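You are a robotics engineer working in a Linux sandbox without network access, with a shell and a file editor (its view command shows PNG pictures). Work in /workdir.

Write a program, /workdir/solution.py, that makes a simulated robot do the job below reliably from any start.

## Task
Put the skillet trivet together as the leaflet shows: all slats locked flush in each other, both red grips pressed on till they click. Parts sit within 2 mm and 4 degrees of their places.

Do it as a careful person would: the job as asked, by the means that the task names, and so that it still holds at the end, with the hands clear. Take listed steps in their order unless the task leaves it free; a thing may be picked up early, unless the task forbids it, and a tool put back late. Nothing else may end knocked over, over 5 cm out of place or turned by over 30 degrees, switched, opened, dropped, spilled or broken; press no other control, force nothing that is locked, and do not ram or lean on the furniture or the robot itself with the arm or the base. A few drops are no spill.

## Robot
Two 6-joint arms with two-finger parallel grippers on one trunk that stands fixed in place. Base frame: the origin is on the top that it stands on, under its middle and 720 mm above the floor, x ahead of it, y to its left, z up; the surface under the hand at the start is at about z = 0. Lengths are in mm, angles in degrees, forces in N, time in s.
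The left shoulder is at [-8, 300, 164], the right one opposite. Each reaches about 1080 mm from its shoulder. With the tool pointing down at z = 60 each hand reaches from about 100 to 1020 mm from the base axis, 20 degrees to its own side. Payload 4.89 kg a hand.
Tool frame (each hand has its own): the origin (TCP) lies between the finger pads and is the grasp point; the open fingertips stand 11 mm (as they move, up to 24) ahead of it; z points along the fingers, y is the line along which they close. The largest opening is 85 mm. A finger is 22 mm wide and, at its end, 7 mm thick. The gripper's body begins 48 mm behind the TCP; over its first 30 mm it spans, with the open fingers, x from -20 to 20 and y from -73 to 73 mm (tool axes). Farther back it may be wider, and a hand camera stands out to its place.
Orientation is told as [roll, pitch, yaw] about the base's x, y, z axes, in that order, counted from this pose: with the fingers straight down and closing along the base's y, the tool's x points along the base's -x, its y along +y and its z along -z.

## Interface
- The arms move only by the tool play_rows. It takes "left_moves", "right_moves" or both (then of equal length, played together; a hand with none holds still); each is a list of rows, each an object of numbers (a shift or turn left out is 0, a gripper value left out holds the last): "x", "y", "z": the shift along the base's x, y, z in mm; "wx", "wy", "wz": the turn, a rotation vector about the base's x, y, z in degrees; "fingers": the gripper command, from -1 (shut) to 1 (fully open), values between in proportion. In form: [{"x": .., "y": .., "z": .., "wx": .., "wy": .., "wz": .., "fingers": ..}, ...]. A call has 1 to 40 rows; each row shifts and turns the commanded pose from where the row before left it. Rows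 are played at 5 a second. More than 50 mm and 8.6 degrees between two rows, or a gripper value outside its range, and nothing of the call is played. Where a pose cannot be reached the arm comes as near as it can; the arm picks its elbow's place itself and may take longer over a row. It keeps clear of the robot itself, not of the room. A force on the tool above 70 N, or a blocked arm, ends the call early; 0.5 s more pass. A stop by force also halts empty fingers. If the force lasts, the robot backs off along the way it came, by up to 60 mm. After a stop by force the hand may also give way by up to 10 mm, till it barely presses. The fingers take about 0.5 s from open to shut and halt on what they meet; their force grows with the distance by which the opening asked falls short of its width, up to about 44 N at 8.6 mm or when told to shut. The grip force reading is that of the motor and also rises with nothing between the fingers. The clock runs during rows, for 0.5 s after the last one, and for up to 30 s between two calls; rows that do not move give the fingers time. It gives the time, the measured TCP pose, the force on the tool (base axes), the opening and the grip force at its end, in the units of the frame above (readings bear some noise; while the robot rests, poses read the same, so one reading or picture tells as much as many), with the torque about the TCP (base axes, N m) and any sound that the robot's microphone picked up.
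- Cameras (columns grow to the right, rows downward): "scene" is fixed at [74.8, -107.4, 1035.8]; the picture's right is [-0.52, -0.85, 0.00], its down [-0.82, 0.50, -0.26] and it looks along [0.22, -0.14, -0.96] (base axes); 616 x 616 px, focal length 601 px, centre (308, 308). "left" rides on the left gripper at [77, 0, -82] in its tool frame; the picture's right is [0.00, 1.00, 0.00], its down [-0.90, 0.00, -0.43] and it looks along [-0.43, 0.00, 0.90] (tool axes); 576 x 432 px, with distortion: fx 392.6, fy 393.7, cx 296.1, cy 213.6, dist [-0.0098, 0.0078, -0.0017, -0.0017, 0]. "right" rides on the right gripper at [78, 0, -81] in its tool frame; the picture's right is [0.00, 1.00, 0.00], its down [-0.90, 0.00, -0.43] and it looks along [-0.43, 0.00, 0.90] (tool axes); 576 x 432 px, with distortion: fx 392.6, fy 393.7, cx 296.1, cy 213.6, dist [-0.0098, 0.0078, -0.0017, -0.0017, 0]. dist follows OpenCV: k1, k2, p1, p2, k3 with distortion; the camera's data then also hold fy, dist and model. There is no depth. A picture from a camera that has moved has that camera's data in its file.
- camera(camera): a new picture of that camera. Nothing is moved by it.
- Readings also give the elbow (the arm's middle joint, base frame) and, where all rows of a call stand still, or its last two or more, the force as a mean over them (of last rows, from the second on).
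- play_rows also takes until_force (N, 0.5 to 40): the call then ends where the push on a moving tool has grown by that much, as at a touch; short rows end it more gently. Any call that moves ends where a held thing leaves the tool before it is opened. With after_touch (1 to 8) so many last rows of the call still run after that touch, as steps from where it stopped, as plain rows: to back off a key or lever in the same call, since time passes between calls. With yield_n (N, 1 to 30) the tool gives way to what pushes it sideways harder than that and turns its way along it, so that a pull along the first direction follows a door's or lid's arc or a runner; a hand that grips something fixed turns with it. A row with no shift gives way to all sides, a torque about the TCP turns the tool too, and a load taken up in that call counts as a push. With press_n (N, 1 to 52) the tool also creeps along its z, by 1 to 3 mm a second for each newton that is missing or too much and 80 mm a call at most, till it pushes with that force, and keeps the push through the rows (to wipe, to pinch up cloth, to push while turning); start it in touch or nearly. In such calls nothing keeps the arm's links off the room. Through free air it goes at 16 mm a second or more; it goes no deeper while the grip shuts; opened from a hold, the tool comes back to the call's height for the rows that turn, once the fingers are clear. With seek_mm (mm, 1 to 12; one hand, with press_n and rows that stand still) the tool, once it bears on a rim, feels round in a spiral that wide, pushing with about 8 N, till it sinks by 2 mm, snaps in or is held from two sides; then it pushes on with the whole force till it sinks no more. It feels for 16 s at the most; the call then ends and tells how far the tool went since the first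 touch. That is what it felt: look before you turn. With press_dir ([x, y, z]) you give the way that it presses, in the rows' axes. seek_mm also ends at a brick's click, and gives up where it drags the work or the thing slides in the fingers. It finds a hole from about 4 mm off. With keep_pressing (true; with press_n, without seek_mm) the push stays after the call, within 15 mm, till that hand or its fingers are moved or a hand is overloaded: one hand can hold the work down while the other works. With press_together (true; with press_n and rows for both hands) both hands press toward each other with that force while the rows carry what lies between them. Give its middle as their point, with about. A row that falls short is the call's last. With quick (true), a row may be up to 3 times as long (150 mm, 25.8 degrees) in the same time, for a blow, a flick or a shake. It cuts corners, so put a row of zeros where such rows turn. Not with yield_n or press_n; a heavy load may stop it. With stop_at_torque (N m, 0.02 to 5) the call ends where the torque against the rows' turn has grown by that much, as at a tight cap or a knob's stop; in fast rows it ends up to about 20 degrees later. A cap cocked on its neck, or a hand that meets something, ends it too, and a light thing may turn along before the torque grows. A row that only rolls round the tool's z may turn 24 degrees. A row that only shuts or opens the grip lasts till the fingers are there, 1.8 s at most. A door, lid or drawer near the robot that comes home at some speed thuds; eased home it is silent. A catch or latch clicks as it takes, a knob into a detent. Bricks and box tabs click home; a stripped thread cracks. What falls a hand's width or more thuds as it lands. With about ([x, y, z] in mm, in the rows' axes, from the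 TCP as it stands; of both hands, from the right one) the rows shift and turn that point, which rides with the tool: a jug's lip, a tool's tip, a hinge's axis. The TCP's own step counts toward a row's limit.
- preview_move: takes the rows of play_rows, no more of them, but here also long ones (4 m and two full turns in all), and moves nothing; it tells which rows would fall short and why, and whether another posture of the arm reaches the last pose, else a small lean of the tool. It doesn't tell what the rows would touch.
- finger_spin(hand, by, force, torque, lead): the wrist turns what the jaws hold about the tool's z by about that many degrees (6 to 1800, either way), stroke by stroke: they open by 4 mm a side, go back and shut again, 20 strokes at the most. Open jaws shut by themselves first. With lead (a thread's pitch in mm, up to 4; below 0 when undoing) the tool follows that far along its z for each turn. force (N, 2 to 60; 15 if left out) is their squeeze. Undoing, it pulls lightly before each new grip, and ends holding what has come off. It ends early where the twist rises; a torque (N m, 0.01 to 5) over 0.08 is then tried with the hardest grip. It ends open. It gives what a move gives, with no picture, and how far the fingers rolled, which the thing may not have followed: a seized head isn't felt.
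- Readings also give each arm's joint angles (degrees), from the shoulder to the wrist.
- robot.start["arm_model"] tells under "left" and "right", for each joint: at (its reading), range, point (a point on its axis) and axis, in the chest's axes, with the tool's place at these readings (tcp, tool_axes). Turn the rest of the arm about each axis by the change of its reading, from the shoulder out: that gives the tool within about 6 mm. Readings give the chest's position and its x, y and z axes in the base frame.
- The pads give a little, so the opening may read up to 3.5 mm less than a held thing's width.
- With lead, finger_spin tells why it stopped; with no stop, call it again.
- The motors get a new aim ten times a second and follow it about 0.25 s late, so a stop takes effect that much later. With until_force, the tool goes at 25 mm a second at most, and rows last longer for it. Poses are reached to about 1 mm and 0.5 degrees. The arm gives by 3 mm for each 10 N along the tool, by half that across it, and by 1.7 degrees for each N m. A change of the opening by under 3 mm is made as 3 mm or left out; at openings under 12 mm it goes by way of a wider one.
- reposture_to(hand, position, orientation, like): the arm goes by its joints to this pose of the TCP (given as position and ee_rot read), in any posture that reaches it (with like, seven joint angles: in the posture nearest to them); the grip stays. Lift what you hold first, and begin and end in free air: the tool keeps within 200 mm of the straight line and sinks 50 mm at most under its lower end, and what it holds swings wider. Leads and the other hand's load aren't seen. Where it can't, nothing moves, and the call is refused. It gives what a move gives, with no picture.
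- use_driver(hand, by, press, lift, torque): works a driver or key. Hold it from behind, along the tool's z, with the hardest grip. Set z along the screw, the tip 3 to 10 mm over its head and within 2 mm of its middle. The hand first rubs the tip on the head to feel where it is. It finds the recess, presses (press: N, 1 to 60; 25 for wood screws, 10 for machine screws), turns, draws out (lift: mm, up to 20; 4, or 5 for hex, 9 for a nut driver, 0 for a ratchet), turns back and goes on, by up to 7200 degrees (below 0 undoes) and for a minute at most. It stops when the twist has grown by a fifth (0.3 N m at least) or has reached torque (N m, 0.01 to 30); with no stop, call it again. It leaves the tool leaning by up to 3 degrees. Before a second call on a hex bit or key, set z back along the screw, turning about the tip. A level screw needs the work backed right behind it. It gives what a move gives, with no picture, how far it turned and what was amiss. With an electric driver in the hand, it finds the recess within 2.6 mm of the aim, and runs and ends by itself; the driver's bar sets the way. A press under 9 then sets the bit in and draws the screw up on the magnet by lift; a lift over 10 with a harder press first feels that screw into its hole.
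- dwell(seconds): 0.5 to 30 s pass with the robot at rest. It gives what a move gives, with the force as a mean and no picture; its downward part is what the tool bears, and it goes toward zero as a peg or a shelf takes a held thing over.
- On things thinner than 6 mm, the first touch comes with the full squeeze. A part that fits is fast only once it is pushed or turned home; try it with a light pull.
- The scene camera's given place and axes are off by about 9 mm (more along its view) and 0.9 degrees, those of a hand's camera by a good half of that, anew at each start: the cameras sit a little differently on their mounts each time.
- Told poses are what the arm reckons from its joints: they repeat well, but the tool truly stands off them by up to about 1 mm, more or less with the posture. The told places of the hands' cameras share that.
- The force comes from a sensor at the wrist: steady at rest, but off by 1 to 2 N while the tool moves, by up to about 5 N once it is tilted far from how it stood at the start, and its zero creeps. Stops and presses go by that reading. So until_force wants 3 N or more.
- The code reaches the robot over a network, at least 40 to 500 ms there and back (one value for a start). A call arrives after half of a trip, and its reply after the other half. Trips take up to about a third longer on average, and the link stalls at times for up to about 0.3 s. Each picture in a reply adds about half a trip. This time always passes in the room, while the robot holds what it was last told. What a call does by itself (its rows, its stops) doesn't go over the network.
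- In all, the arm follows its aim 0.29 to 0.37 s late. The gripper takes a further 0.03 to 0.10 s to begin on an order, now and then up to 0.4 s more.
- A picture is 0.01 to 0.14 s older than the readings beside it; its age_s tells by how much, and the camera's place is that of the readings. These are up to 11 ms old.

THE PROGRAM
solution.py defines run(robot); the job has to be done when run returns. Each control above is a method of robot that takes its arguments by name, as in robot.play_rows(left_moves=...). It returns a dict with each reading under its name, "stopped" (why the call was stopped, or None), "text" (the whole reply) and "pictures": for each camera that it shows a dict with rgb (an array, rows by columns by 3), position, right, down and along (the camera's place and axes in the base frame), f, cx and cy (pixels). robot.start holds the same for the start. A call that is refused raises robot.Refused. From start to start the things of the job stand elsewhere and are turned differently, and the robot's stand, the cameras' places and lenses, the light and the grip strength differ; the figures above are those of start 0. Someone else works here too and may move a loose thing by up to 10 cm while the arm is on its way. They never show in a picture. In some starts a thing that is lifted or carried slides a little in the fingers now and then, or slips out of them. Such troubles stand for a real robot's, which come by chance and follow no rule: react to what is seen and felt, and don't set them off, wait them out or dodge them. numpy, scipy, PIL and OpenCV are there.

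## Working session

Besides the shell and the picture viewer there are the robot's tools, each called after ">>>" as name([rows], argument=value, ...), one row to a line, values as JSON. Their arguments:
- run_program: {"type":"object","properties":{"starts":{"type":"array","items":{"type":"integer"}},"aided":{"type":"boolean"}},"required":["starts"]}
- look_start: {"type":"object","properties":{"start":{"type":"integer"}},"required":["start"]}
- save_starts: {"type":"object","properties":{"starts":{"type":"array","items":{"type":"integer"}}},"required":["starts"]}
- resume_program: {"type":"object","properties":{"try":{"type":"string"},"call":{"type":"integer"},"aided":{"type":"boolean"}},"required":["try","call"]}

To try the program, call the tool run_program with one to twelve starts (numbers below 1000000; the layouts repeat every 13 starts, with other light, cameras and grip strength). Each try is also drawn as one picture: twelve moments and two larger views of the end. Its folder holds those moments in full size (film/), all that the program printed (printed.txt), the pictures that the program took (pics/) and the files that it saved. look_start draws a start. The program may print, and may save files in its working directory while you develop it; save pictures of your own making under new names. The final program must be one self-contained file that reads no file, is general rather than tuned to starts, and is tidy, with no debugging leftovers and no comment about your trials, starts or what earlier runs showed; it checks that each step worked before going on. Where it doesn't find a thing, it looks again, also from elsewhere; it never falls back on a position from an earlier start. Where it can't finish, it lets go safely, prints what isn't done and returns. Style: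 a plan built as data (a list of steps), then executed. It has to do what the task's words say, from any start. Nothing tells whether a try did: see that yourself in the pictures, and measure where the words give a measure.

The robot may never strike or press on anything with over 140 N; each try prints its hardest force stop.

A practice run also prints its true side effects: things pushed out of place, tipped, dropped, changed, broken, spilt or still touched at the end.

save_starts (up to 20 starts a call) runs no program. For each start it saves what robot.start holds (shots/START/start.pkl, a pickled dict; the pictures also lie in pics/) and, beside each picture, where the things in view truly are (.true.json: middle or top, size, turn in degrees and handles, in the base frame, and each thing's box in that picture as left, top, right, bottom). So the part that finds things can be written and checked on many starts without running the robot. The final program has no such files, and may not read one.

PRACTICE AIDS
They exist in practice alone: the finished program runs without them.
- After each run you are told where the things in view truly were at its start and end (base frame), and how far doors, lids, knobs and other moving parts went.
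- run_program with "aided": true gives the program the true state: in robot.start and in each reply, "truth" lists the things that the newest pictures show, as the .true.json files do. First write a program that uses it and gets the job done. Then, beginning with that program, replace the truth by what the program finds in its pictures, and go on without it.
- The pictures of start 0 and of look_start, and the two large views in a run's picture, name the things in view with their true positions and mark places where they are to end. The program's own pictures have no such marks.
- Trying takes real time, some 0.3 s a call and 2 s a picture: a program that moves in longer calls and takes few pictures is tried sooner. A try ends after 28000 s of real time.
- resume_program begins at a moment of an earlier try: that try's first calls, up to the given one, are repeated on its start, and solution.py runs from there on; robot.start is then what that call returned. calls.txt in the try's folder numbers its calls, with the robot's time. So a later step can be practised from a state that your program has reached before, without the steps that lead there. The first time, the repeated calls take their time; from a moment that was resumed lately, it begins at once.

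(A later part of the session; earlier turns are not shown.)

>>> run_program(starts=[0,1,2,3,5,6,7,8,9,10,11,12], aided=true)

```text
start 0: the program ran to its end; ended at 938 s after 577 calls; force stops 0; side effects: none; picture: runs/012_start0/film.png
truly, at the start (base frame, mm): trivet plate middle [311.0, -295.0, 10.0], turned 11.0 degrees; short pale slat middle [154.0, 16.0, 11.0], turned -87.0 degrees; short dark slat middle [326.0, -604.0, 11.0], turned -90.0 degrees; long pale slat middle [280.0, -599.0, 11.0], turned -84.0 degrees; long dark slat middle [78.0, -157.0, 11.0], turned -100.0 degrees; long pale slat middle [325.0, -3.0, 11.0], turned -89.0 degrees; long dark slat middle [221.0, -625.0, 11.0], turned -83.0 degrees; long pale slat middle [362.0, -584.0, 11.0], turned -86.0 degrees; long dark slat middle [363.0, 2.0, 11.0], turned -91.0 degrees; long pale slat middle [414.0, -13.0, 11.0], turned -84.0 degrees; long dark slat middle [400.0, -609.0, 11.0], turned -90.0 degrees; short pale slat middle [69.0, -560.0, 11.0], turned -3.0 degrees; short dark slat middle [243.0, -15.0, 11.0], turned -105.0 degrees; trivet grip middle [559.0, 16.0, 10.0], turned 114.0 degrees; trivet grip middle [510.0, -589.0, 10.0], turned 180.0 degrees; leaflet middle [614.0, -273.0, 133.0], turned -92.0 degrees
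truly, at the end (base frame, mm): trivet plate middle [311.0, -295.0, 10.0], turned 11.0 degrees; short pale slat middle [327.0, -378.0, 19.0], turned -169.0 degrees; short dark slat middle [395.0, -278.0, 19.0], turned -79.0 degrees; long pale slat middle [301.0, -245.0, 19.0], turned 11.0 degrees; long dark slat middle [361.0, -285.0, 19.0], turned -79.0 degrees; long pale slat middle [321.0, -345.0, 19.0], turned -169.0 degrees; long dark slat middle [328.0, -292.0, 19.0], turned -79.0 degrees; long pale slat middle [308.0, -278.0, 19.0], turned 11.0 degrees; long dark slat middle [261.0, -305.0, 19.0], turned -79.0 degrees; long pale slat middle [315.0, -312.0, 19.0], turned -169.0 degrees; long dark slat middle [294.0, -298.0, 19.0], turned -79.0 degrees; short pale slat middle [294.0, -212.0, 19.0], turned 11.0 degrees; short dark slat middle [228.0, -312.0, 19.0], turned -79.0 degrees; trivet grip middle [549.0, 8.0, 10.0], turned -17.0 degrees; trivet grip middle [451.0, -267.0, 18.0], turned 11.0 degrees; pillar middle [427.0, 170.0, 75.0], turned -90.0 degrees
6 troubles; ['SKIPPED seat part 13, a red grip', 'The trivet is put together.'] 84 shots; real 1345 cpu 85

start 1: the program ran to its end; ended at 717 s after 482 calls; force stops 0; side effects: none; picture: runs/012_start1/film.png
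truly, at the start (base frame, mm): trivet plate middle [303.0, -297.0, 10.0], turned -89.0 degrees; short pale slat middle [154.0, -27.0, 11.0], turned 86.0 degrees; short dark slat middle [313.0, -549.0, 11.0], turned -86.0 degrees; long pale slat middle [274.0, -583.0, 11.0], turned 91.0 degrees; long dark slat middle [197.0, -16.0, 11.0], turned -90.0 degrees; long pale slat middle [281.0, -6.0, 11.0], turned 122.0 degrees; long dark slat middle [236.0, -597.0, 11.0], turned -89.0 degrees; long pale slat middle [357.0, -611.0, 11.0], turned -90.0 degrees; long dark slat middle [369.0, -16.0, 11.0], turned -90.0 degrees; long pale slat middle [68.0, -167.0, 11.0], turned 61.0 degrees; long dark slat middle [391.0, -578.0, 11.0], turned -87.0 degrees; short pale slat middle [102.0, -629.0, 11.0], turned 157.0 degrees; short dark slat middle [440.0, 38.0, 11.0], turned -86.0 degrees; trivet grip middle [534.0, 28.0, 10.0], turned 50.0 degrees; trivet grip middle [491.0, -651.0, 10.0], turned 140.0 degrees; pillar middle [427.0, 170.0, 75.0], turned -90.0 degrees
truly, at the end (base frame, mm): trivet plate middle [303.0, -297.0, 10.0], turned -89.0 degrees; short pale slat middle [218.0, -298.0, 19.0], turned 91.0 degrees; short dark slat middle [304.0, -382.0, 19.0], turned 1.0 degrees; long pale slat middle [286.0, -297.0, 19.0], turned -89.0 degrees; long dark slat middle [303.0, -280.0, 19.0], turned -179.0 degrees; long pale slat middle [252.0, -297.0, 19.0], turned 91.0 degrees; long dark slat middle [303.0, -348.0, 19.0], turned 1.0 degrees; long pale slat middle [354.0, -296.0, 19.0], turned -89.0 degrees; long dark slat middle [302.0, -246.0, 19.0], turned -179.0 degrees; long pale slat middle [320.0, -297.0, 19.0], turned -89.0 degrees; long dark slat middle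 [303.0, -314.0, 19.0], turned 1.0 degrees; short pale slat middle [388.0, -296.0, 19.0], turned -89.0 degrees; short dark slat middle [302.0, -212.0, 19.0], turned -179.0 degrees; trivet grip middle [300.0, -154.0, 18.0], turned 91.0 degrees; trivet grip middle [305.0, -440.0, 18.0], turned 91.0 degrees; leaflet middle [565.0, -278.0, 133.0], turned -89.0 degrees
0 troubles; ['The trivet is put together.'] 63 shots; real 996 cpu 47

start 2: the program ran to its end; ended at 1011 s after 583 calls; force stops 0; side effects: none; picture: runs/012_start2/film.png
truly, at the start (base frame, mm): trivet plate middle [332.0, -107.0, 10.0], turned -93.0 degrees; short pale slat middle [230.0, 196.0, 11.0], turned -84.0 degrees; short dark slat middle [321.0, -450.0, 11.0], turned -89.0 degrees; long pale slat middle [274.0, -419.0, 11.0], turned -93.0 degrees; long dark slat middle [184.0, 183.0, 11.0], turned -87.0 degrees; long pale slat middle [90.0, 87.0, 11.0], turned -93.0 degrees; long dark slat middle [192.0, -432.0, 11.0], turned -81.0 degrees; long pale slat middle [369.0, -418.0, 11.0], turned -86.0 degrees; long dark slat middle [345.0, 182.0, 11.0], turned -73.0 degrees; long pale slat middle [412.0, 184.0, 11.0], turned -90.0 degrees; long dark slat middle [429.0, -394.0, 11.0], turned -84.0 degrees; short pale slat middle [58.0, -123.0, 11.0], turned -16.0 degrees; short dark slat middle [271.0, 202.0, 11.0], turned -86.0 degrees; trivet grip middle [512.0, 232.0, 10.0], turned 57.0 degrees; trivet grip middle [522.0, -419.0, 10.0], turned 59.0 degrees; leaflet middle [608.0, -103.0, 133.0], turned -95.0 degrees
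truly, at the end (base frame, mm): trivet plate middle [332.0, -107.0, 10.0], turned -93.0 degrees; short pale slat middle [417.0, -112.0, 19.0], turned -93.0 degrees; short dark slat middle [337.0, -22.0, 19.0], turned -3.0 degrees; long pale slat middle [315.0, -106.0, 19.0], turned -93.0 degrees; long dark slat middle [332.0, -124.0, 19.0], turned 177.0 degrees; long pale slat middle [281.0, -104.0, 19.0], turned -93.0 degrees; long dark slat middle [335.0, -56.0, 19.0], turned 177.0 degrees; long pale slat middle [349.0, -108.0, 19.0], turned -93.0 degrees; long dark slat middle [333.0, -90.0, 19.0], turned -3.0 degrees; long pale slat middle [383.0, -110.0, 19.0], turned -93.0 degrees; long dark slat middle [330.0, -158.0, 19.0], turned -3.0 degrees; short pale slat middle [248.0, -103.0, 19.0], turned 87.0 degrees; short dark slat middle [328.0, -192.0, 19.0], turned 177.0 degrees; trivet grip middle [324.0, -250.0, 18.0], turned 87.0 degrees; trivet grip middle [340.0, 36.0, 18.0], turned 86.0 degrees; leaflet middle [608.0, -103.0, 133.0], turned -95.0 degrees
4 troubles; ["seat part 12, a short dark slat: the short dark slat doesn't sit well in the fingers", 'The trivet is put together.'] 86 shots; real 1479 cpu 186

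start 3: the program ran to its end; ended at 555 s after 352 calls; force stops 0; side effects: tv dark4 is still touched; picture: runs/012_start3/film.png
truly, at the start (base frame, mm): trivet plate middle [317.0, -310.0, 10.0], turned -90.0 degrees; short pale slat middle [110.0, -30.0, 11.0], turned -76.0 degrees; long pale slat middle [283.0, -604.0, 11.0], turned -90.0 degrees; long dark slat middle [226.0, -19.0, 11.0], turned -93.0 degrees; long pale slat middle [326.0, -16.0, 11.0], turned -90.0 degrees; long dark slat middle [240.0, -604.0, 11.0], turned -90.0 degrees; long pale slat middle [488.0, -626.0, 11.0], turned -64.0 degrees; long dark slat middle [101.0, -228.0, 11.0], turned -97.0 degrees; long pale slat middle [460.0, 4.0, 11.0], turned -168.0 degrees; long dark slat middle [392.0, -595.0, 11.0], turned -98.0 degrees; short pale slat middle [90.0, -673.0, 11.0], turned 176.0 degrees; short dark slat middle [187.0, -1.0, 11.0], turned -87.0 degrees; trivet grip middle [432.0, -85.0, 10.0], turned -1.0 degrees; trivet grip middle [325.0, -583.0, 10.0], turned 164.0 degrees; pillar middle [427.0, 170.0, 75.0], turned -90.0 degrees; leaflet middle [575.0, -268.0, 133.0], turned -91.0 degrees
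truly, at the end (base frame, mm): trivet plate middle [324.0, -315.0, 10.0], turned -85.0 degrees; short pale slat middle [240.0, -322.0, 19.0], turned -85.0 degrees; long pale slat middle [375.0, -311.0, 19.0], turned -85.0 degrees; long dark slat middle [320.0, -264.0, 19.0], turned -175.0 degrees; long pale slat middle [274.0, -320.0, 19.0], turned -85.0 degrees; long dark slat middle [289.0, -301.0, 19.0], turned 5.0 degrees; long pale slat middle [341.0, -314.0, 19.0], turned -85.0 degrees; long dark slat middle [146.0, -295.0, 6.0], turned -75.0 degrees; long pale slat middle [307.0, -317.0, 19.0], turned 95.0 degrees; long dark slat middle [322.0, -297.0, 49.0], turned 5.0 degrees; short pale slat middle [409.0, -308.0, 19.0], turned -85.0 degrees; short dark slat middle [187.0, -1.0, 11.0], turned -87.0 degrees; trivet grip middle [432.0, -85.0, 10.0], turned -1.0 degrees; trivet grip middle [325.0, -583.0, 10.0], turned 164.0 degrees; leaflet middle [575.0, -268.0, 133.0], turned -91.0 degrees; pillar middle [427.0, 170.0, 75.0], turned -90.0 degrees
5 troubles; ["seat part 8, a long dark slat: the long dark slat doesn't sit well in the fingers", 'Not done: seat part 8, a long dark slat; seat part 9, a long dark slat; seat part 10, a long dark slat; seat p'] 49 shots; real 819 cpu 100

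start 5: the program ran to its end; ended at 511 s after 270 calls; force stops 0; side effects: tv dark2 is still touched; picture: runs/012_start5/film.png
truly, at the start (base frame, mm): trivet plate middle [346.0, -309.0, 10.0], turned -93.0 degrees; short pale slat middle [274.0, 30.0, 11.0], turned -100.0 degrees; long pale slat middle [306.0, -614.0, 11.0], turned -87.0 degrees; long dark slat middle [192.0, 3.0, 11.0], turned -97.0 degrees; long pale slat middle [327.0, -22.0, 11.0], turned -86.0 degrees; long dark slat middle [234.0, -632.0, 11.0], turned -93.0 degrees; long pale slat middle [369.0, -604.0, 11.0], turned -90.0 degrees; long dark slat middle [377.0, 8.0, 11.0], turned -94.0 degrees; long pale slat middle [412.0, -16.0, 11.0], turned -90.0 degrees; long dark slat middle [512.0, -650.0, 11.0], turned -159.0 degrees; short dark slat middle [33.0, -197.0, 11.0], turned 85.0 degrees; trivet grip middle [483.0, 75.0, 10.0], turned -15.0 degrees; trivet grip middle [435.0, -555.0, 10.0], turned 109.0 degrees; pillar middle [427.0, 170.0, 75.0], turned -90.0 degrees; spindle middle [427.0, 230.0, 58.0], turned -90.0 degrees; leaflet middle [615.0, -274.0, 133.0], turned -93.0 degrees
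truly, at the end (base frame, mm): trivet plate middle [346.0, -309.0, 10.0], turned -93.0 degrees; short pale slat middle [431.0, -314.0, 19.0], turned -93.0 degrees; long pale slat middle [330.0, -309.0, 19.0], turned -93.0 degrees; long dark slat middle [161.0, -53.0, 11.0], turned -98.0 degrees; long pale slat middle [397.0, -312.0, 19.0], turned -93.0 degrees; long dark slat middle [344.0, -360.0, 41.0], turned -3.0 degrees; long pale slat middle [296.0, -307.0, 19.0], turned 87.0 degrees; long dark slat middle [378.0, -362.0, 19.0], turned 177.0 degrees; long pale slat middle [364.0, -311.0, 19.0], turned -93.0 degrees; long dark slat middle [512.0, -650.0, 11.0], turned -159.0 degrees; short pale slat middle [261.0, -305.0, 19.0], turned 87.0 degrees; short dark slat middle [33.0, -197.0, 11.0], turned 85.0 degrees; trivet grip middle [483.0, 75.0, 10.0], turned -15.0 degrees; trivet grip middle [435.0, -555.0, 10.0], turned 109.0 degrees; leaflet middle [615.0, -274.0, 133.0], turned -93.0 degrees; spindle middle [427.0, 230.0, 58.0], turned -90.0 degrees
5 troubles; ["seat part 7, a long dark slat: the long dark slat didn't go into its slot", 'Not done: seat part 7, a long dark slat; seat part 8, a long dark slat; seat part 9, a long dark slat; seat pa'] 44 shots; real 674 cpu 26

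start 6: the program ran to its end; ended at 994 s after 571 calls; force stops 0; side effects: none; picture: runs/012_start6/film.png
truly, at the start (base frame, mm): trivet plate middle [317.0, -310.0, 10.0], turned -90.0 degrees; short pale slat middle [96.0, -200.0, 11.0], turned 111.0 degrees; short dark slat middle [53.0, -571.0, 11.0], turned 32.0 degrees; long pale slat middle [250.0, -613.0, 11.0], turned -76.0 degrees; long dark slat middle [188.0, 92.0, 11.0], turned 179.0 degrees; long pale slat middle [324.0, -1.0, 11.0], turned -86.0 degrees; long dark slat middle [335.0, -635.0, 11.0], turned -88.0 degrees; long pale slat middle [387.0, -591.0, 11.0], turned -87.0 degrees; long dark slat middle [373.0, -15.0, 11.0], turned -89.0 degrees; long pale slat middle [412.0, -4.0, 11.0], turned -92.0 degrees; long dark slat middle [525.0, -589.0, 11.0], turned -170.0 degrees; short pale slat middle [162.0, -626.0, 11.0], turned -76.0 degrees; short dark slat middle [245.0, -32.0, 11.0], turned -106.0 degrees; trivet grip middle [486.0, -133.0, 10.0], turned -1.0 degrees; trivet grip middle [534.0, -515.0, 10.0], turned 129.0 degrees; leaflet middle [613.0, -248.0, 133.0], turned -90.0 degrees
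truly, at the end (base frame, mm): trivet plate middle [317.0, -310.0, 10.0], turned -90.0 degrees; short pale slat middle [402.0, -310.0, 19.0], turned 90.0 degrees; short dark slat middle [317.0, -392.0, 26.0], turned -180.0 degrees; long pale slat middle [368.0, -310.0, 19.0], turned 90.0 degrees; long dark slat middle [317.0, -293.0, 19.0], turned -180.0 degrees; long pale slat middle [266.0, -310.0, 19.0], turned -90.0 degrees; long dark slat middle [317.0, -361.0, 19.0], turned -180.0 degrees; long pale slat middle [334.0, -310.0, 19.0], turned -90.0 degrees; long dark slat middle [317.0, -259.0, 19.0], turned -180.0 degrees; long pale slat middle [300.0, -310.0, 19.0], turned -90.0 degrees; long dark slat middle [317.0, -327.0, 19.0], turned -180.0 degrees; short pale slat middle [232.0, -310.0, 19.0], turned 90.0 degrees; short dark slat middle [317.0, -225.0, 19.0], turned -180.0 degrees; trivet grip middle [317.0, -453.0, 18.0], turned -91.0 degrees; trivet grip middle [317.0, -167.0, 18.0], turned -90.0 degrees; pillar middle [427.0, 170.0, 75.0], turned -90.0 degrees
1 troubles; ["seat part 12, a short dark slat: the short dark slat isn't where it lay", 'The trivet is put together.'] 88 shots; real 1510 cpu 115

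start 7: the program ran to its end; ended at 1079 s after 581 calls; force stops 0; side effects: none; picture: runs/012_start7/film.png
truly, at the start (base frame, mm): trivet plate middle [312.0, -115.0, 10.0], turned -91.0 degrees; short pale slat middle [230.0, 166.0, 11.0], turned 103.0 degrees; short dark slat middle [312.0, -444.0, 11.0], turned -89.0 degrees; long pale slat middle [256.0, -408.0, 11.0], turned 96.0 degrees; long dark slat middle [170.0, 204.0, 11.0], turned -90.0 degrees; long pale slat middle [318.0, 227.0, 11.0], turned -91.0 degrees; long pale slat middle [371.0, -425.0, 11.0], turned -96.0 degrees; long dark slat middle [360.0, 191.0, 11.0], turned -91.0 degrees; long pale slat middle [412.0, 184.0, 11.0], turned -90.0 degrees; long dark slat middle [412.0, -404.0, 11.0], turned -90.0 degrees; short pale slat middle [209.0, -396.0, 11.0], turned -86.0 degrees; short dark slat middle [107.0, 14.0, 11.0], turned 96.0 degrees; trivet grip middle [455.0, 111.0, 10.0], turned 176.0 degrees; trivet grip middle [455.0, -428.0, 10.0], turned 176.0 degrees; leaflet middle [604.0, -94.0, 133.0], turned -95.0 degrees; pillar middle [427.0, 370.0, 75.0], turned -90.0 degrees
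truly, at the end (base frame, mm): trivet plate middle [312.0, -115.0, 10.0], turned -91.0 degrees; short pale slat middle [397.0, -116.0, 19.0], turned 89.0 degrees; short dark slat middle [311.0, -200.0, 19.0], turned -1.0 degrees; long pale slat middle [296.0, -115.0, 19.0], turned 89.0 degrees; long dark slat middle [312.0, -132.0, 19.0], turned -1.0 degrees; long pale slat middle [262.0, -114.0, 19.0], turned 89.0 degrees; long dark slat middle [313.0, -98.0, 19.0], turned 179.0 degrees; long pale slat middle [330.0, -115.0, 19.0], turned -91.0 degrees; long dark slat middle [313.0, -67.0, 26.0], turned 179.0 degrees; long pale slat middle [363.0, -116.0, 19.0], turned -91.0 degrees; long dark slat middle [311.0, -166.0, 19.0], turned -1.0 degrees; short pale slat middle [209.0, -396.0, 11.0], turned -86.0 degrees; short dark slat middle [315.0, -30.0, 19.0], turned 179.0 degrees; trivet grip middle [309.0, -258.0, 18.0], turned 88.0 degrees; trivet grip middle [316.0, 28.0, 18.0], turned -91.0 degrees; leaflet middle [604.0, -94.0, 133.0], turned -95.0 degrees
7 troubles; ['seat part 8, a long dark slat: the long dark slat slipped out of the right hand', 'The trivet is put together.'] 93 shots; real 1554 cpu 178

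start 8: the program ran to its end; ended at 915 s after 595 calls; force stops 0; side effects: none; picture: runs/012_start8/film.png
truly, at the start (base frame, mm): trivet plate middle [287.0, -320.0, 10.0], turned -1.0 degrees; short pale slat middle [230.0, 0.0, 11.0], turned -97.0 degrees; short dark slat middle [317.0, -551.0, 11.0], turned -84.0 degrees; long pale slat middle [270.0, -611.0, 11.0], turned -91.0 degrees; long dark slat middle [185.0, -32.0, 11.0], turned -92.0 degrees; long pale slat middle [302.0, -47.0, 11.0], turned -106.0 degrees; long dark slat middle [240.0, -604.0, 11.0], turned -90.0 degrees; long pale slat middle [379.0, -611.0, 11.0], turned -81.0 degrees; long dark slat middle [381.0, -66.0, 11.0], turned -93.0 degrees; long pale slat middle [532.0, 12.0, 11.0], turned 8.0 degrees; long dark slat middle [552.0, -532.0, 11.0], turned -22.0 degrees; short pale slat middle [125.0, -588.0, 11.0], turned 162.0 degrees; short dark slat middle [96.0, 51.0, 11.0], turned -64.0 degrees; trivet grip middle [445.0, -74.0, 10.0], turned 6.0 degrees; trivet grip middle [551.0, -607.0, 10.0], turned -96.0 degrees; pillar middle [427.0, 170.0, 75.0], turned -90.0 degrees
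truly, at the end (base frame, mm): trivet plate middle [287.0, -320.0, 10.0], turned -1.0 degrees; short pale slat middle [286.0, -405.0, 19.0], turned 179.0 degrees; short dark slat middle [202.0, -319.0, 19.0], turned -90.0 degrees; long pale slat middle [288.0, -269.0, 19.0], turned -1.0 degrees; long dark slat middle [236.0, -319.0, 19.0], turned -91.0 degrees; long pale slat middle [286.0, -371.0, 19.0], turned 179.0 degrees; long dark slat middle [338.0, -320.0, 19.0], turned -91.0 degrees; long pale slat middle [287.0, -303.0, 19.0], turned -1.0 degrees; long dark slat middle [270.0, -320.0, 19.0], turned -91.0 degrees; long pale slat middle [287.0, -337.0, 19.0], turned -1.0 degrees; long dark slat middle [304.0, -320.0, 19.0], turned -91.0 degrees; short pale slat middle [288.0, -235.0, 19.0], turned 180.0 degrees; short dark slat middle [372.0, -321.0, 19.0], turned -91.0 degrees; trivet grip middle [450.0, -101.0, 10.0], turned 17.0 degrees; trivet grip middle [430.0, -322.0, 18.0], turned -1.0 degrees; leaflet middle [600.0, -259.0, 133.0], turned -90.0 degrees
7 troubles; ['SKIPPED seat part 13, a red grip', 'The trivet is put together.'] 84 shots; real 1396 cpu 107

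start 9: the program ran to its end; ended at 1177 s after 653 calls; force stops 0; side effects: none; picture: runs/012_start9/film.png
truly, at the start (base frame, mm): trivet plate middle [271.0, -359.0, 10.0], turned -90.0 degrees; short pale slat middle [201.0, -66.0, 11.0], turned -91.0 degrees; short dark slat middle [-25.0, -608.0, 11.0], turned 60.0 degrees; long pale slat middle [225.0, -658.0, 11.0], turned -92.0 degrees; long dark slat middle [147.0, -69.0, 11.0], turned -90.0 degrees; long pale slat middle [12.0, -212.0, 11.0], turned 93.0 degrees; long dark slat middle [167.0, -641.0, 11.0], turned -87.0 degrees; long pale slat middle [324.0, -641.0, 11.0], turned -93.0 degrees; long dark slat middle [110.0, -88.0, 11.0], turned 89.0 degrees; long pale slat middle [403.0, -4.0, 11.0], turned -174.0 degrees; long dark slat middle [383.0, -658.0, 11.0], turned -93.0 degrees; short pale slat middle [274.0, -618.0, 11.0], turned -101.0 degrees; short dark slat middle [263.0, -15.0, 11.0], turned -80.0 degrees; trivet grip middle [328.0, -108.0, 10.0], turned 170.0 degrees; trivet grip middle [501.0, -607.0, 10.0], turned 32.0 degrees; pillar middle [377.0, 120.0, 75.0], turned -90.0 degrees
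truly, at the end (base frame, mm): trivet plate middle [271.0, -359.0, 10.0], turned -90.0 degrees; long pale slat middle [72.0, -193.0, 11.0], turned 90.0 degrees; long dark slat middle [147.0, -69.0, 11.0], turned -90.0 degrees; long pale slat middle [288.0, -359.0, 19.0], turned 90.0 degrees; long dark slat middle [167.0, -641.0, 11.0], turned -87.0 degrees; long pale slat middle [254.0, -359.0, 19.0], turned -90.0 degrees; long dark slat middle [57.0, -130.0, 11.0], turned 90.0 degrees; long pale slat middle [220.0, -359.0, 19.0], turned -90.0 degrees; long dark slat middle [383.0, -658.0, 11.0], turned -93.0 degrees; short pale slat middle [-11.0, -225.0, 6.0], turned 97.0 degrees; trivet grip middle [328.0, -108.0, 10.0], turned 170.0 degrees; trivet grip middle [501.0, -607.0, 10.0], turned 32.0 degrees; thick washer middle [152.0, 98.0, 3.0], turned -90.0 degrees; thick washer middle [152.0, 155.0, 3.0], turned -90.0 degrees
13 troubles; ['seat part 5, a short pale slat: the short pale slat slipped out of the left hand', 'Not done: seat part 5, a short pale slat; seat part 6, a short pale slat; seat part 7, a long dark slat; seat '] 135 shots; real 1776 cpu 262

start 10: the program ran to its end; ended at 867 s after 594 calls; force stops 0; side effects: none; picture: runs/012_start10/film.png
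truly, at the start (base frame, mm): trivet plate middle [342.0, -112.0, 10.0], turned -92.0 degrees; short pale slat middle [261.0, 206.0, 11.0], turned 56.0 degrees; short dark slat middle [344.0, -421.0, 11.0], turned -92.0 degrees; long pale slat middle [44.0, -207.0, 11.0], turned 50.0 degrees; long dark slat middle [57.0, 185.0, 11.0], turned -80.0 degrees; long pale slat middle [334.0, 229.0, 11.0], turned -92.0 degrees; long dark slat middle [259.0, -400.0, 11.0], turned -99.0 degrees; long pale slat middle [391.0, -413.0, 11.0], turned -97.0 degrees; long dark slat middle [369.0, 184.0, 11.0], turned -90.0 degrees; long pale slat middle [406.0, 204.0, 11.0], turned -87.0 degrees; long dark slat middle [528.0, -333.0, 11.0], turned 159.0 degrees; short pale slat middle [199.0, -445.0, 11.0], turned -90.0 degrees; short dark slat middle [540.0, 194.0, 11.0], turned 7.0 degrees; trivet grip middle [540.0, 277.0, 10.0], turned 21.0 degrees; trivet grip middle [546.0, -418.0, 10.0], turned 69.0 degrees; leaflet middle [603.0, -60.0, 133.0], turned -90.0 degrees
truly, at the end (base frame, mm): trivet plate middle [343.0, -112.0, 10.0], turned -92.0 degrees; short pale slat middle [427.0, -115.0, 19.0], turned 88.0 degrees; short dark slat middle [339.0, -197.0, 19.0], turned -2.0 degrees; long pale slat middle [292.0, -110.0, 19.0], turned 88.0 degrees; long dark slat middle [342.0, -129.0, 19.0], turned 178.0 degrees; long pale slat middle [360.0, -112.0, 19.0], turned -92.0 degrees; long dark slat middle [344.0, -61.0, 19.0], turned 178.0 degrees; long pale slat middle [326.0, -111.0, 19.0], turned -92.0 degrees; long dark slat middle [341.0, -163.0, 19.0], turned 178.0 degrees; long pale slat middle [394.0, -113.0, 19.0], turned -92.0 degrees; long dark slat middle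 [343.0, -95.0, 19.0], turned 178.0 degrees; short pale slat middle [258.0, -109.0, 19.0], turned -92.0 degrees; short dark slat middle [345.0, -27.0, 19.0], turned -2.0 degrees; trivet grip middle [338.0, -255.0, 18.0], turned -92.0 degrees; trivet grip middle [347.0, 31.0, 18.0], turned 88.0 degrees; leaflet middle [603.0, -60.0, 133.0], turned -90.0 degrees
2 troubles; ["seat part 10, a long dark slat: the long dark slat isn't where it lay", 'The trivet is put together.'] 93 shots; real 1313 cpu 96

start 11: the program ran to its end; ended at 743 s after 527 calls; force stops 0; side effects: none; picture: runs/012_start11/film.png
truly, at the start (base frame, mm): trivet plate middle [333.0, -120.0, 10.0], turned -88.0 degrees; short pale slat middle [139.0, 194.0, 11.0], turned -54.0 degrees; short dark slat middle [517.0, -431.0, 11.0], turned -97.0 degrees; long pale slat middle [337.0, -405.0, 11.0], turned 88.0 degrees; long dark slat middle [229.0, 171.0, 11.0], turned -86.0 degrees; long pale slat middle [325.0, 172.0, 11.0], turned -95.0 degrees; long dark slat middle [266.0, -420.0, 11.0], turned -100.0 degrees; long pale slat middle [370.0, -424.0, 11.0], turned -90.0 degrees; long dark slat middle [372.0, 217.0, 11.0], turned -89.0 degrees; long pale slat middle [411.0, 193.0, 11.0], turned -87.0 degrees; long dark slat middle [440.0, -423.0, 11.0], turned -86.0 degrees; short pale slat middle [199.0, -429.0, 11.0], turned -85.0 degrees; short dark slat middle [272.0, 218.0, 11.0], turned -89.0 degrees; trivet grip middle [450.0, 138.0, 10.0], turned -2.0 degrees; trivet grip middle [134.0, -219.0, 10.0], turned -45.0 degrees; leaflet middle [585.0, -87.0, 133.0], turned -90.0 degrees
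truly, at the end (base frame, mm): trivet plate middle [333.0, -120.0, 10.0], turned -88.0 degrees; short pale slat middle [248.0, -123.0, 19.0], turned -88.0 degrees; short dark slat middle [336.0, -205.0, 19.0], turned -178.0 degrees; long pale slat middle [350.0, -119.0, 19.0], turned 92.0 degrees; long dark slat middle [335.0, -171.0, 19.0], turned -178.0 degrees; long pale slat middle [282.0, -122.0, 19.0], turned -88.0 degrees; long dark slat middle [334.0, -133.0, 26.0], turned 2.0 degrees; long pale slat middle [384.0, -118.0, 19.0], turned -88.0 degrees; long dark slat middle [331.0, -69.0, 19.0], turned -178.0 degrees; long pale slat middle [316.0, -120.0, 19.0], turned -88.0 degrees; long dark slat middle [333.0, -103.0, 19.0], turned 2.0 degrees; short pale slat middle [418.0, -117.0, 19.0], turned -88.0 degrees; short dark slat middle [330.0, -35.0, 19.0], turned -178.0 degrees; trivet grip middle [328.0, 23.0, 18.0], turned -88.0 degrees; trivet grip middle [339.0, -262.0, 18.0], turned -88.0 degrees; leaflet middle [585.0, -87.0, 133.0], turned -90.0 degrees
2 troubles; ['seat part 8, a long dark slat: the long dark slat slipped out of the left hand', 'The trivet is put together.'] 83 shots; real 1082 cpu 73

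start 12: the program ran to its end; ended at 944 s after 519 calls; force stops 0; side effects: tv grip1 is still touched; picture: runs/012_start12/film.png
truly, at the start (base frame, mm): trivet plate middle [327.0, -109.0, 10.0], turned -87.0 degrees; short pale slat middle [242.0, 157.0, 11.0], turned -112.0 degrees; short dark slat middle [325.0, -410.0, 11.0], turned -91.0 degrees; long pale slat middle [280.0, -410.0, 11.0], turned -92.0 degrees; long dark slat middle [173.0, 186.0, 11.0], turned -93.0 degrees; long pale slat middle [116.0, 25.0, 11.0], turned 96.0 degrees; long dark slat middle [86.0, -246.0, 11.0], turned 109.0 degrees; long pale slat middle [384.0, -406.0, 11.0], turned -90.0 degrees; long dark slat middle [369.0, 184.0, 11.0], turned -90.0 degrees; long pale slat middle [578.0, 217.0, 11.0], turned 175.0 degrees; long dark slat middle [415.0, -433.0, 11.0], turned -89.0 degrees; short pale slat middle [205.0, -377.0, 11.0], turned -99.0 degrees; short dark slat middle [328.0, 223.0, 11.0], turned 98.0 degrees; trivet grip middle [449.0, 119.0, 10.0], turned -138.0 degrees; trivet grip middle [551.0, -375.0, 10.0], turned -115.0 degrees; leaflet middle [617.0, -47.0, 133.0], turned -94.0 degrees
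truly, at the end (base frame, mm): trivet plate middle [327.0, -109.0, 10.0], turned -87.0 degrees; short pale slat middle [243.0, -113.0, 19.0], turned -87.0 degrees; short dark slat middle [332.0, -194.0, 19.0], turned -177.0 degrees; long pale slat middle [277.0, -112.0, 19.0], turned -87.0 degrees; long dark slat middle [325.0, -58.0, 19.0], turned -177.0 degrees; long pale slat middle [311.0, -110.0, 19.0], turned 93.0 degrees; long dark slat middle [330.0, -156.0, 26.0], turned -177.0 degrees; long pale slat middle [378.0, -106.0, 19.0], turned -87.0 degrees; long dark slat middle [327.0, -92.0, 19.0], turned 3.0 degrees; long pale slat middle [344.0, -108.0, 19.0], turned -87.0 degrees; long dark slat middle [329.0, -126.0, 19.0], turned 3.0 degrees; short pale slat middle [412.0, -105.0, 19.0], turned -87.0 degrees; short dark slat middle [323.0, -24.0, 19.0], turned 3.0 degrees; trivet grip middle [320.0, 34.0, 18.0], turned -87.0 degrees; trivet grip middle [335.0, -251.0, 48.0], turned 93.0 degrees; leaflet middle [617.0, -47.0, 133.0], turned -94.0 degrees
6 troubles; ["seat part 14, a red grip: the plate can't be seen from over its slot", 'Not done: seat part 14, a red grip'] 85 shots; real 1285 cpu 94
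```

```bash
cd /workdir; for i in 0 2 3 5 6 7 8 9 10 11 12; do echo == $i; grep -E "PRINT" runs/012_start$i/log.txt | sed 's/PRINT seat part//; s/, a [a-z ]*:/:/' | cut -c1-110 | awk '{k=$0; sub(/^[^ ]* /,"",k); if(k!=p)print; p=k}'; done; grep -h "heard" runs/012*/log.txt | grep -o "\['heard.*" | sort | uniq -c
```

```text
== 0
[498|808]  13: the slot is out of this arm's reach
[551|893] PRINT SKIPPED seat part 13, a red grip
[577|937] PRINT The trivet is put together.
== 2
[496|889]  12: the short dark slat doesn't sit well in the fingers
[583|1010] PRINT The trivet is put together.
== 3
[291|414]  8: the long dark slat slipped out of the left hand
[335|536]  8: stopped in row 2 (left hand): the held thing left the tool; the commanded pose is now the measur
[346|552]  8: the long dark slat doesn't sit well in the fingers
[352|554] PRINT Not done: seat part 8, a long dark slat; seat part 9, a long dark slat; seat part 10, a long d
== 5
[213|418]  7: the long dark slat isn't where it lay
[240|464]  7: stopped in row 2 (right hand): the held thing left the tool; the commanded pose is now the measu
[252|486]  7: the long dark slat didn't go into its slot
[270|511] PRINT Not done: seat part 7, a long dark slat; seat part 8, a long dark slat; seat part 9, a long da
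== 6
[464|820]  12: the short dark slat isn't where it lay
[571|993] PRINT The trivet is put together.
== 7
[229|403]  6: no arm can bring a short pale slat to its place
[344|689] PRINT SKIPPED seat part 6, a short pale slat
[380|749]  8: the long dark slat slipped out of the right hand
[581|1079] PRINT The trivet is put together.
== 8
[363|562]  9: the fingers didn't get hold of the long dark slat
[514|796]  13: the slot is out of this arm's reach
[563|875] PRINT SKIPPED seat part 13, a red grip
[595|915] PRINT The trivet is put together.
== 9
[160|263]  2: the long pale slat slipped out of the left hand
[215|350]  3: the fingers met something beside the long pale slat
[320|541]  4: no long pale slat is to be seen
[591|1060] PRINT SKIPPED seat part 4, a long pale slat
[603|1083]  5: the slot is out of this arm's reach
[620|1113]  5: the short pale slat slipped out of the left hand
[640|1155]  5: the short pale slat isn't where it lay
[653|1177]  5: the short pale slat slipped out of the left hand
[653|1177] PRINT Not done: seat part 5, a short pale slat; seat part 6, a short pale slat; seat part 7, a long
== 10
[286|421]  7: the long dark slat isn't where it lay
[430|632]  10: the long dark slat isn't where it lay
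[594|866] PRINT The trivet is put together.
== 11
[286|424]  7: the long dark slat slipped out of the right hand
[324|472]  8: the long dark slat slipped out of the left hand
[527|743] PRINT The trivet is put together.
== 12
[384|722]  10: the long dark slat slipped out of the left hand
[507|932]  14: the plate can't be seen from over its slot
[519|943] PRINT Not done: seat part 14, a red grip
     15 ['heard: snap']
```

```bash
cd /workdir && cat > dev/lg.sh <<'E'
#!/bin/bash
# lg.sh run from to : log lines of calls from..to
awk -F'[][|]' -v a=$2 -v b=$3 '$2>=a && $2<=b' /workdir/runs/$1*/log.txt | sed 's/: the force on the tool changed by as much as was asked.*/ TOUCH/; s/known \[.*//; s/\.0\([],]\)/\1/g; s/, /,/g; s/{.until_force.: \([0-9]*\)}/uf\1/' | cut -c1-${W:-150}
E
chmod +x dev/lg.sh; echo ==3; dev/lg.sh 012_start3 284 292; dev/lg.sh 012_start3 322 338; echo ==5;  dev/lg.sh 012_start5 228 253; echo ==7; dev/lg.sh 012_start7 373 382
```

```text
==3
[284|403]   l 2  [105.3,-194.6,77] [-0.3,0.1,-97.4] F [0.2,-0.5,0.4] gap 25.9  
[285|404]   l 2  [105.6,-193,76.9] [0.4,0.2,-97.4] F [0.1,-0.9,0.3] gap 25.9  
[286|405]   l 2  [105.8,-194.3,77] [-0.3,0.1,-97.3] F [0.3,-0.5,0.1] gap 25.9  
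[286|405]    - lds(101.3,-228.2,11.0)@-97.2
[287|407]   l 8 uf8 [105.8,-194.7,38.9] [-0.3,0.1,-97.4] F [-0.4,-0.4,0.4] gap 25.9  
[288|409]   l 3  [105.8,-194.7,38.9] [-0.3,0.1,-97.3] F [-0.1,-0.6,0.5] gap 11.9  
[289|410]   l 3  [105.7,-193.7,75.8] [-0.2,0.3,-97.3] F [-0.4,-0.1,-2.1] gap 11.9  
[289|410] PICKED left lds(101.3,-228.2,11.0)@-97.2 cost 4.5 grasp [-34,0,27.7,0,0,0] open 26
[289|410]   make_way right False 0.6s
[291|414]   l 14  [230.9,-271.3,77.4] [0,-0.2,-26.2] F [-0.7,-0.5,0.2] gap 0.0 stopped in row 10 (left hand): the held thing left the tool; the comman
[291|414] PRINT seat part 8,a long dark slat: the long dark slat slipped out of the left hand
[292|415]   r 3  [406.7,-6.5,380.3] [0.1,-0.1,-164.8] F [0.6,-0.7,-0.6] gap 25.9  
[292|415]   route right [395.8,-564.2,78.2,0,10,-98] 3 False 0.0s
[292|415]   route left [717.8,180.8,380,0,0,-30] None True 1.4s
[292|415]   route left [591.8,326.4,380,0,0,100] None True 1.6s
[292|415]   route left [591.8,326.4,380,0,0,-20] None True 1.6s
[292|415]   route left [591.8,326.4,380,0,0,40] None True 1.6s
[292|415]   make_way left False 6.8s
[292|415]   route left [330,-47.5,380,0,0,-10] None True 0.2s
[292|415]   route left [370,-116.7,380,0,0,-10] None True 0.3s
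[292|415]   route left [458.5,-54.7,380,0,0,0] None True 0.2s
[292|415]   route left [510,-116,380,0,0,0] None True 0.3s
[292|415]   make_way left False 1.1s
[292|415]   route right [395.8,-564.2,78.2,0,10,-98] None True 0.1s
[292|415]   route right [387.3,-624.6,78.2,0,10,82] 3 False 0.1s
[292|415]   route left [717.8,180.8,380,0,0,-30] None True 0.8s
[292|415]   route left [591.8,326.4,380,0,0,40] None True 1.7s
[292|415]   route left [591.8,326.4,380,0,0,-20] None True 1.4s
[292|415]   route left [591.8,326.4,380,0,0,100] None True 1.8s
[292|415]   make_way left False 6.2s
[292|415]   route left [330,-47.5,380,0,0,-10] None True 0.3s
[292|415]   route left [370,-116.7,380,0,0,-10] None True 0.4s
[292|415]   route left [458.5,-54.7,380,0,0,0] None True 0.2s
[292|415]   route left [510,-116,380,0,0,0] None True 0.1s
[292|415]   make_way left False 1.1s
[292|415]   route right [387.3,-624.6,78.2,0,10,82] None True 0.1s
[292|415]   route right [395.3,-567.6,79,0,20,-98] 3 False 0.0s
[292|415]   route left [717.8,180.8,380,0,0,-30] None True 0.7s
[292|415]   route left [591.8,326.4,380,0,0,100] None True 1.5s
[292|415]   route left [591.8,326.4,380,0,0,-20] None True 1.3s
[292|415]   route left [591.8,326.4,380,0,0,40] None True 1.3s
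[292|415]   make_way left False 5.4s
[292|415]   route left [370,-116.7,380,0,0,-10] None True 0.3s
[292|415]   route left [330,-47.5,380,0,0,-10] None True 0.3s
[292|415]   route left [458.5,-54.7,380,0,0,0] None True 0.2s
[292|415]   route left [510,-116,380,0,0,0] None True 0.2s
[292|415]   make_way left False 1.1s
[292|415]   route right [395.3,-567.6,79,0,20,-98] None True 0.1s
[292|415]   route right [387.8,-621.3,79,-0,20,82] 3 False 0.0s
[292|415]   route left [717.8,180.8,380,0,0,-30] None True 0.7s
[292|415]   route left [591.8,326.4,380,0,0,100] None True 1.6s
[292|415]   route left [591.8,326.4,380,0,0,-20] None True 1.5s
[292|415]   route left [591.8,326.4,380,0,0,40] None True 1.5s
[292|415]   make_way left False 5.7s
[292|415]   route left [330,-47.5,380,0,0,-10] None True 0.2s
[292|415]   route left [370,-116.7,380,0,0,-10] None True 0.2s
[292|415]   route left [458.5,-54.7,380,0,0,0] None True 0.2s
[292|415]   route left [510,-116,380,0,0,0] None True 0.2s
[292|415]   make_way left False 1.0s
[292|415]   route right [387.8,-621.3,79,-0,20,82] None True 0.1s
[292|415]   route left [717.8,180.8,380,0,0,-30] None True 0.8s
[292|415]   route left [591.8,326.4,380,0,0,100] None True 1.3s
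[292|415]   route left [591.8,326.4,380,0,0,-20] None True 1.5s
[292|415]   route left [591.8,326.4,380,0,0,40] None True 1.4s
[292|415]   make_way left False 5.6s
[292|415]   route left [458.5,-54.7,380,0,0,0] None True 0.2s
[292|415]   route left [510,-116,380,0,0,0] None True 0.2s
[292|415]   route left [407.1,6.5,380,0,0,0] None True 0.2s
[292|415]   route left [330,-47.5,380,0,0,-10] None True 0.3s
[292|415]   make_way left False 1.0s
[292|415]   route right [240.2,-576.8,79,0,20,-90] None True 0.2s
[292|415]   route left [717.8,180.8,380,0,0,-30] None True 1.0s
[292|415]   route left [591.8,326.4,380,0,0,100] None True 1.2s
[292|415]   route left [591.8,326.4,380,0,0,40] None True 1.2s
[292|415]   route left [591.8,326.4,380,0,0,-20] None True 1.1s
[292|415]   make_way left False 5.2s
[292|415]   route left [510,-116,380,0,0,0] None True 0.2s
[292|415]   route left [458.5,-54.7,380,0,0,0] None True 0.2s
[292|415]   route left [407.1,6.5,380,0,0,0] None True 0.2s
[292|415]   route left [458.5,-54.7,380,0,0,60] None True 0.2s
[292|415]   make_way left False 0.8s
[292|415]   route right [240.2,-573.4,78.2,0,10,-90] None True 0.1s
[322|522]   l 8  [350.7,-291.9,76.1] [0,0.1,-179.8] F [-0.4,-0.6,-0.1] gap 11.9  
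[323|522] SHOT 43 left [350.7,-291.9,76.1,0,0.1,-179.8]
[323|522]    load [-33.5,-0.2,27.6,0,0,0]
[323|522]    plate 0.41 0.86 p(324.2,-314.4,4.0)@-85.2 err[0.2,0.6,-0.2] 
[325|524]   l 2  [357.3,-294.9,76.5] [-0.4,-0.2,-175.5] F [-0.2,-0.6,0.2] gap 11.9  
[326|524] SHOT 44 left [357.3,-294.9,76.5,-0.4,-0.2,-175.5]
[326|524]    load [-33.5,-0.1,27.6,0,-0,0.1]
[326|524]    plate 0.42 0.87 p(324.2,-314.5,4.0)@-85.2 err[0.2,0.5,-0.2] 
[327|525]   l 2  [355.6,-294.8,76.9] [0.4,-0.2,-175] F [0,-0.6,-0.1] gap 11.9  
[328|526]   l 2  [355.4,-295,76.6] [-0.4,-0.2,-175.1] F [-0.3,-1,0] gap 11.9  
[329|527]   l 2  [357.1,-294.9,77.5] [0.3,-0.2,-175] F [-0.5,-0.9,0.2] gap 11.9  
[330|529]   l 2  [355.4,-294.9,75.5] [-0.2,-0.2,-175.1] F [-0.1,-1.3,0.2] gap 11.9  
[330|529] AIM 7 [356.1,-294.6,46.4,-0,-0.1,-175.1] now [355.4,-294.9,75.5,-0.2,-0.2,-175.1]
[331|531]   l 7 uf12 [355.5,-294.9,57.3] [-0.2,-0.2,-175.1] F [-0.5,0.5,3.8] gap 11.9  
[332|532]   l 3  [355.5,-295,55.3] [-0.2,-0.2,-175.1] F [-0.3,-0.9,0.5] gap 21.9  
[333|533]   l 2  [355.3,-294.8,64.1] [-0.2,-0.2,-175.1] F [-0.3,-0.7,-0.3] gap 21.9  
[334|535]   l 3  [355.3,-294.7,64.5] [-0.2,-0.1,-175.1] F [-0.1,-0.6,1.2] gap 0.0  
[335|536]   l 2  [323.3,-297.4,63.6] [-0.2,-0.1,-175.1] F [0.2,-0.7,0.5] gap 0.0 stopped in row 2 (left hand): the held thing left the tool; the comma
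[335|536] PRINT seat part 8,a long dark slat: stopped in row 2 (left hand): the held thing left the tool; the commanded pose is now the measured one
[337|539]   r 11  [395.7,-564.5,78.3] [0,10.1,-97.9] F [0.5,0,-0.2] gap 25.9  
[338|539] SHOT 45 right [395.7,-564.5,78.3,0,10.1,-97.9]
[338|539]    plate None 
[338|539]    parts 2 of 5 hints 1 0.1s
[338|539]    - lds(391.5,-594.6,11.0)@-98.0
==5
[228|444]   r 3  [375.5,-22.2,79] [-0.1,10.3,86.2] F [0,0.3,-0.1] gap 12.0  
[228|444] PICKED right lds(377.6,7.8,11.0)@86.1 cost 11.6 grasp [-30.5,0,29.2,0,10,0] open 26
[230|449]   r 15  [313.1,-359,77] [0.4,9.9,-2.9] F [0.6,0.6,0.5] gap 12.0  
[231|449] SHOT 38 right [313.1,-359,77,0.4,9.9,-2.9]
[231|449]    load [-25.2,-0.1,29,0,10.4,0]
[231|449]    plate 0.31 0.93 p(346.2,-309.3,4.0)@86.8 err[0.2,-0.3,-0.2] 
[233|452]   r 2  [318.1,-359.2,78.3] [0.1,10.3,-3.4] F [0.4,0.8,0.6] gap 12.0  
[234|452] SHOT 39 right [318.1,-359.2,78.3,0.1,10.3,-3.4]
[234|452]    load [-24,-0.1,29,0,10.4,0.1]
[234|452]    plate 0.32 0.94 p(346.2,-309.3,4.0)@86.8 err[0.2,-0.3,-0.2] 
[235|454]   r 2  [319.3,-359.3,77.8] [0.1,10.3,-2.9] F [0.3,0.5,0.4] gap 12.0  
[235|454] AIM 6 [319.5,-359,48.1,0,10.3,-3.1] now [319.3,-359.3,77.8,0.1,10.3,-2.9]
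[236|457]   r 8 uf12 [319.5,-359.3,59.1] [-0.3,10,-2.9] F [-0.8,-0.1,5.5] gap 12.0  
[237|459]   r 3  [319.5,-359.3,59.1] [-0.3,10,-2.9] F [0.7,0.3,0.7] gap 21.6  
[238|461]   r 2  [319.4,-359.1,64.1] [-0.3,9.9,-2.9] F [0.6,0.5,0.7] gap 21.6  
[239|463]   r 3  [319.9,-359.3,66.2] [0.1,10.2,-2.9] F [-0.6,0.3,7.5] gap 0.0  
[240|464]   r 2  [347,-361,63] [0.1,10.3,-2.9] F [0.5,0.3,0.7] gap 0.0 stopped in row 2 (right hand): the held thing left the tool; the commanded pose
[240|464] PRINT seat part 7,a long dark slat: stopped in row 2 (right hand): the held thing left the tool; the commanded pose is now the measured one
[241|466]   r 3  [346.9,-361,62.9] [0.1,10.3,-2.9] F [0.3,0.2,0.8] gap 26.0  
[243|470]   r 13  [235.8,-601.5,78.4] [0,9.9,-93.1] F [0.8,-0.4,-0.1] gap 26.0  
[244|470] SHOT 40 right [235.8,-601.5,78.4,0,9.9,-93.1]
[244|470]    plate None 
[244|470]    parts 2 of 6 hints 0 0.1s
[244|470]    - lds(234.2,-632.1,11.0)@87.0
[245|474]   r 8 uf8 [235.9,-601.4,40.3] [-0.1,10,-93] F [1.1,-0.4,0.4] gap 26.0  
[246|476]   r 3  [235.9,-601.4,40.5] [0,9.9,-93] F [0.8,-0.5,0.9] gap 12.0  
[247|477]   r 3  [235.9,-601.2,78.4] [0,10,-93] F [0.9,-0.4,-0.2] gap 12.0  
[247|477] PICKED right lds(234.2,-632.1,11.0)@87.0 cost 17.1 grasp [30.5,-0,29.2,0,10,180] open 26
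[249|482]   r 13  [312.3,-358.7,78.2] [-0.1,10.2,-3.2] F [0.5,0.3,0.5] gap 12.0  
[250|482] SHOT 41 right [312.3,-358.7,78.2,-0.1,10.2,-3.2]
[250|482]    load [31.2,0.1,29.5,0,10,-180]
[250|482]    plate 0.31 0.94 p(346.7,-309.4,4.0)@87.1 err[0.7,-0.4,0.1] 
[251|484]   r 2  [312.3,-358.8,78.1] [-0.1,10.2,-2.8] F [0.8,0.5,0.2] gap 12.0  
[251|484] AIM 6 [312.9,-358.8,48.6,0,10,-2.9] now [312.3,-358.8,78.1,-0.1,10.2,-2.8]
[252|486]   r 8 uf12 [312.2,-358.7,70.3] [-0.1,10.1,-2.8] F [0.8,0.4,1.5] gap 12.0 stopped in row 6 (right hand) TOUCH
[252|486] PRINT seat part 7,a long dark slat: the long dark slat didn't go into its slot
[253|488]   r 2  [312,-358.9,79.9] [-0.1,10.1,-2.8] F [0.5,0.5,0.2] gap 12.0  
==7
[373|739]   r 13  [359.4,156.4,167.2] [0.3,0,89] F [-0.5,-0.7,0] gap 25.9  
[375|741]   r 4  [359.5,155.9,76.1] [-0.3,-0.1,89] F [0,-0.2,0.1] gap 25.9  
[376|741] SHOT 67 right [359.5,155.9,76.1,-0.3,-0.1,89]
[376|741]    plate None 
[376|741]    parts 2 of 8 hints 0 0.1s
[377|743]   r 2  [359.6,157,76.5] [0.2,0,89] F [-0.3,-0.6,0] gap 25.9  
[377|743]    - lds(359.8,190.3,11.0)@89.1
[378|746]   r 8 uf8 [359.4,156.8,38.9] [0.2,0,89] F [-0.4,-0.5,0.3] gap 25.9  
[379|748]   r 3  [359.4,156.8,39] [0.2,0,89] F [-0.3,-0.7,0] gap 11.9  
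[380|749]   r 3  [359.3,156.9,76.6] [0.2,-0.1,89] F [0,-0.4,-0.7] gap 0.0 stopped in row 3 (right hand): the held thing left the tool; the commanded p
[380|749] PRINT seat part 8,a long dark slat: the long dark slat slipped out of the right hand
[381|751]   r 3  [359.3,156.9,76.6] [0.2,0,89] F [-0.2,-0.4,-0.6] gap 25.9  
```

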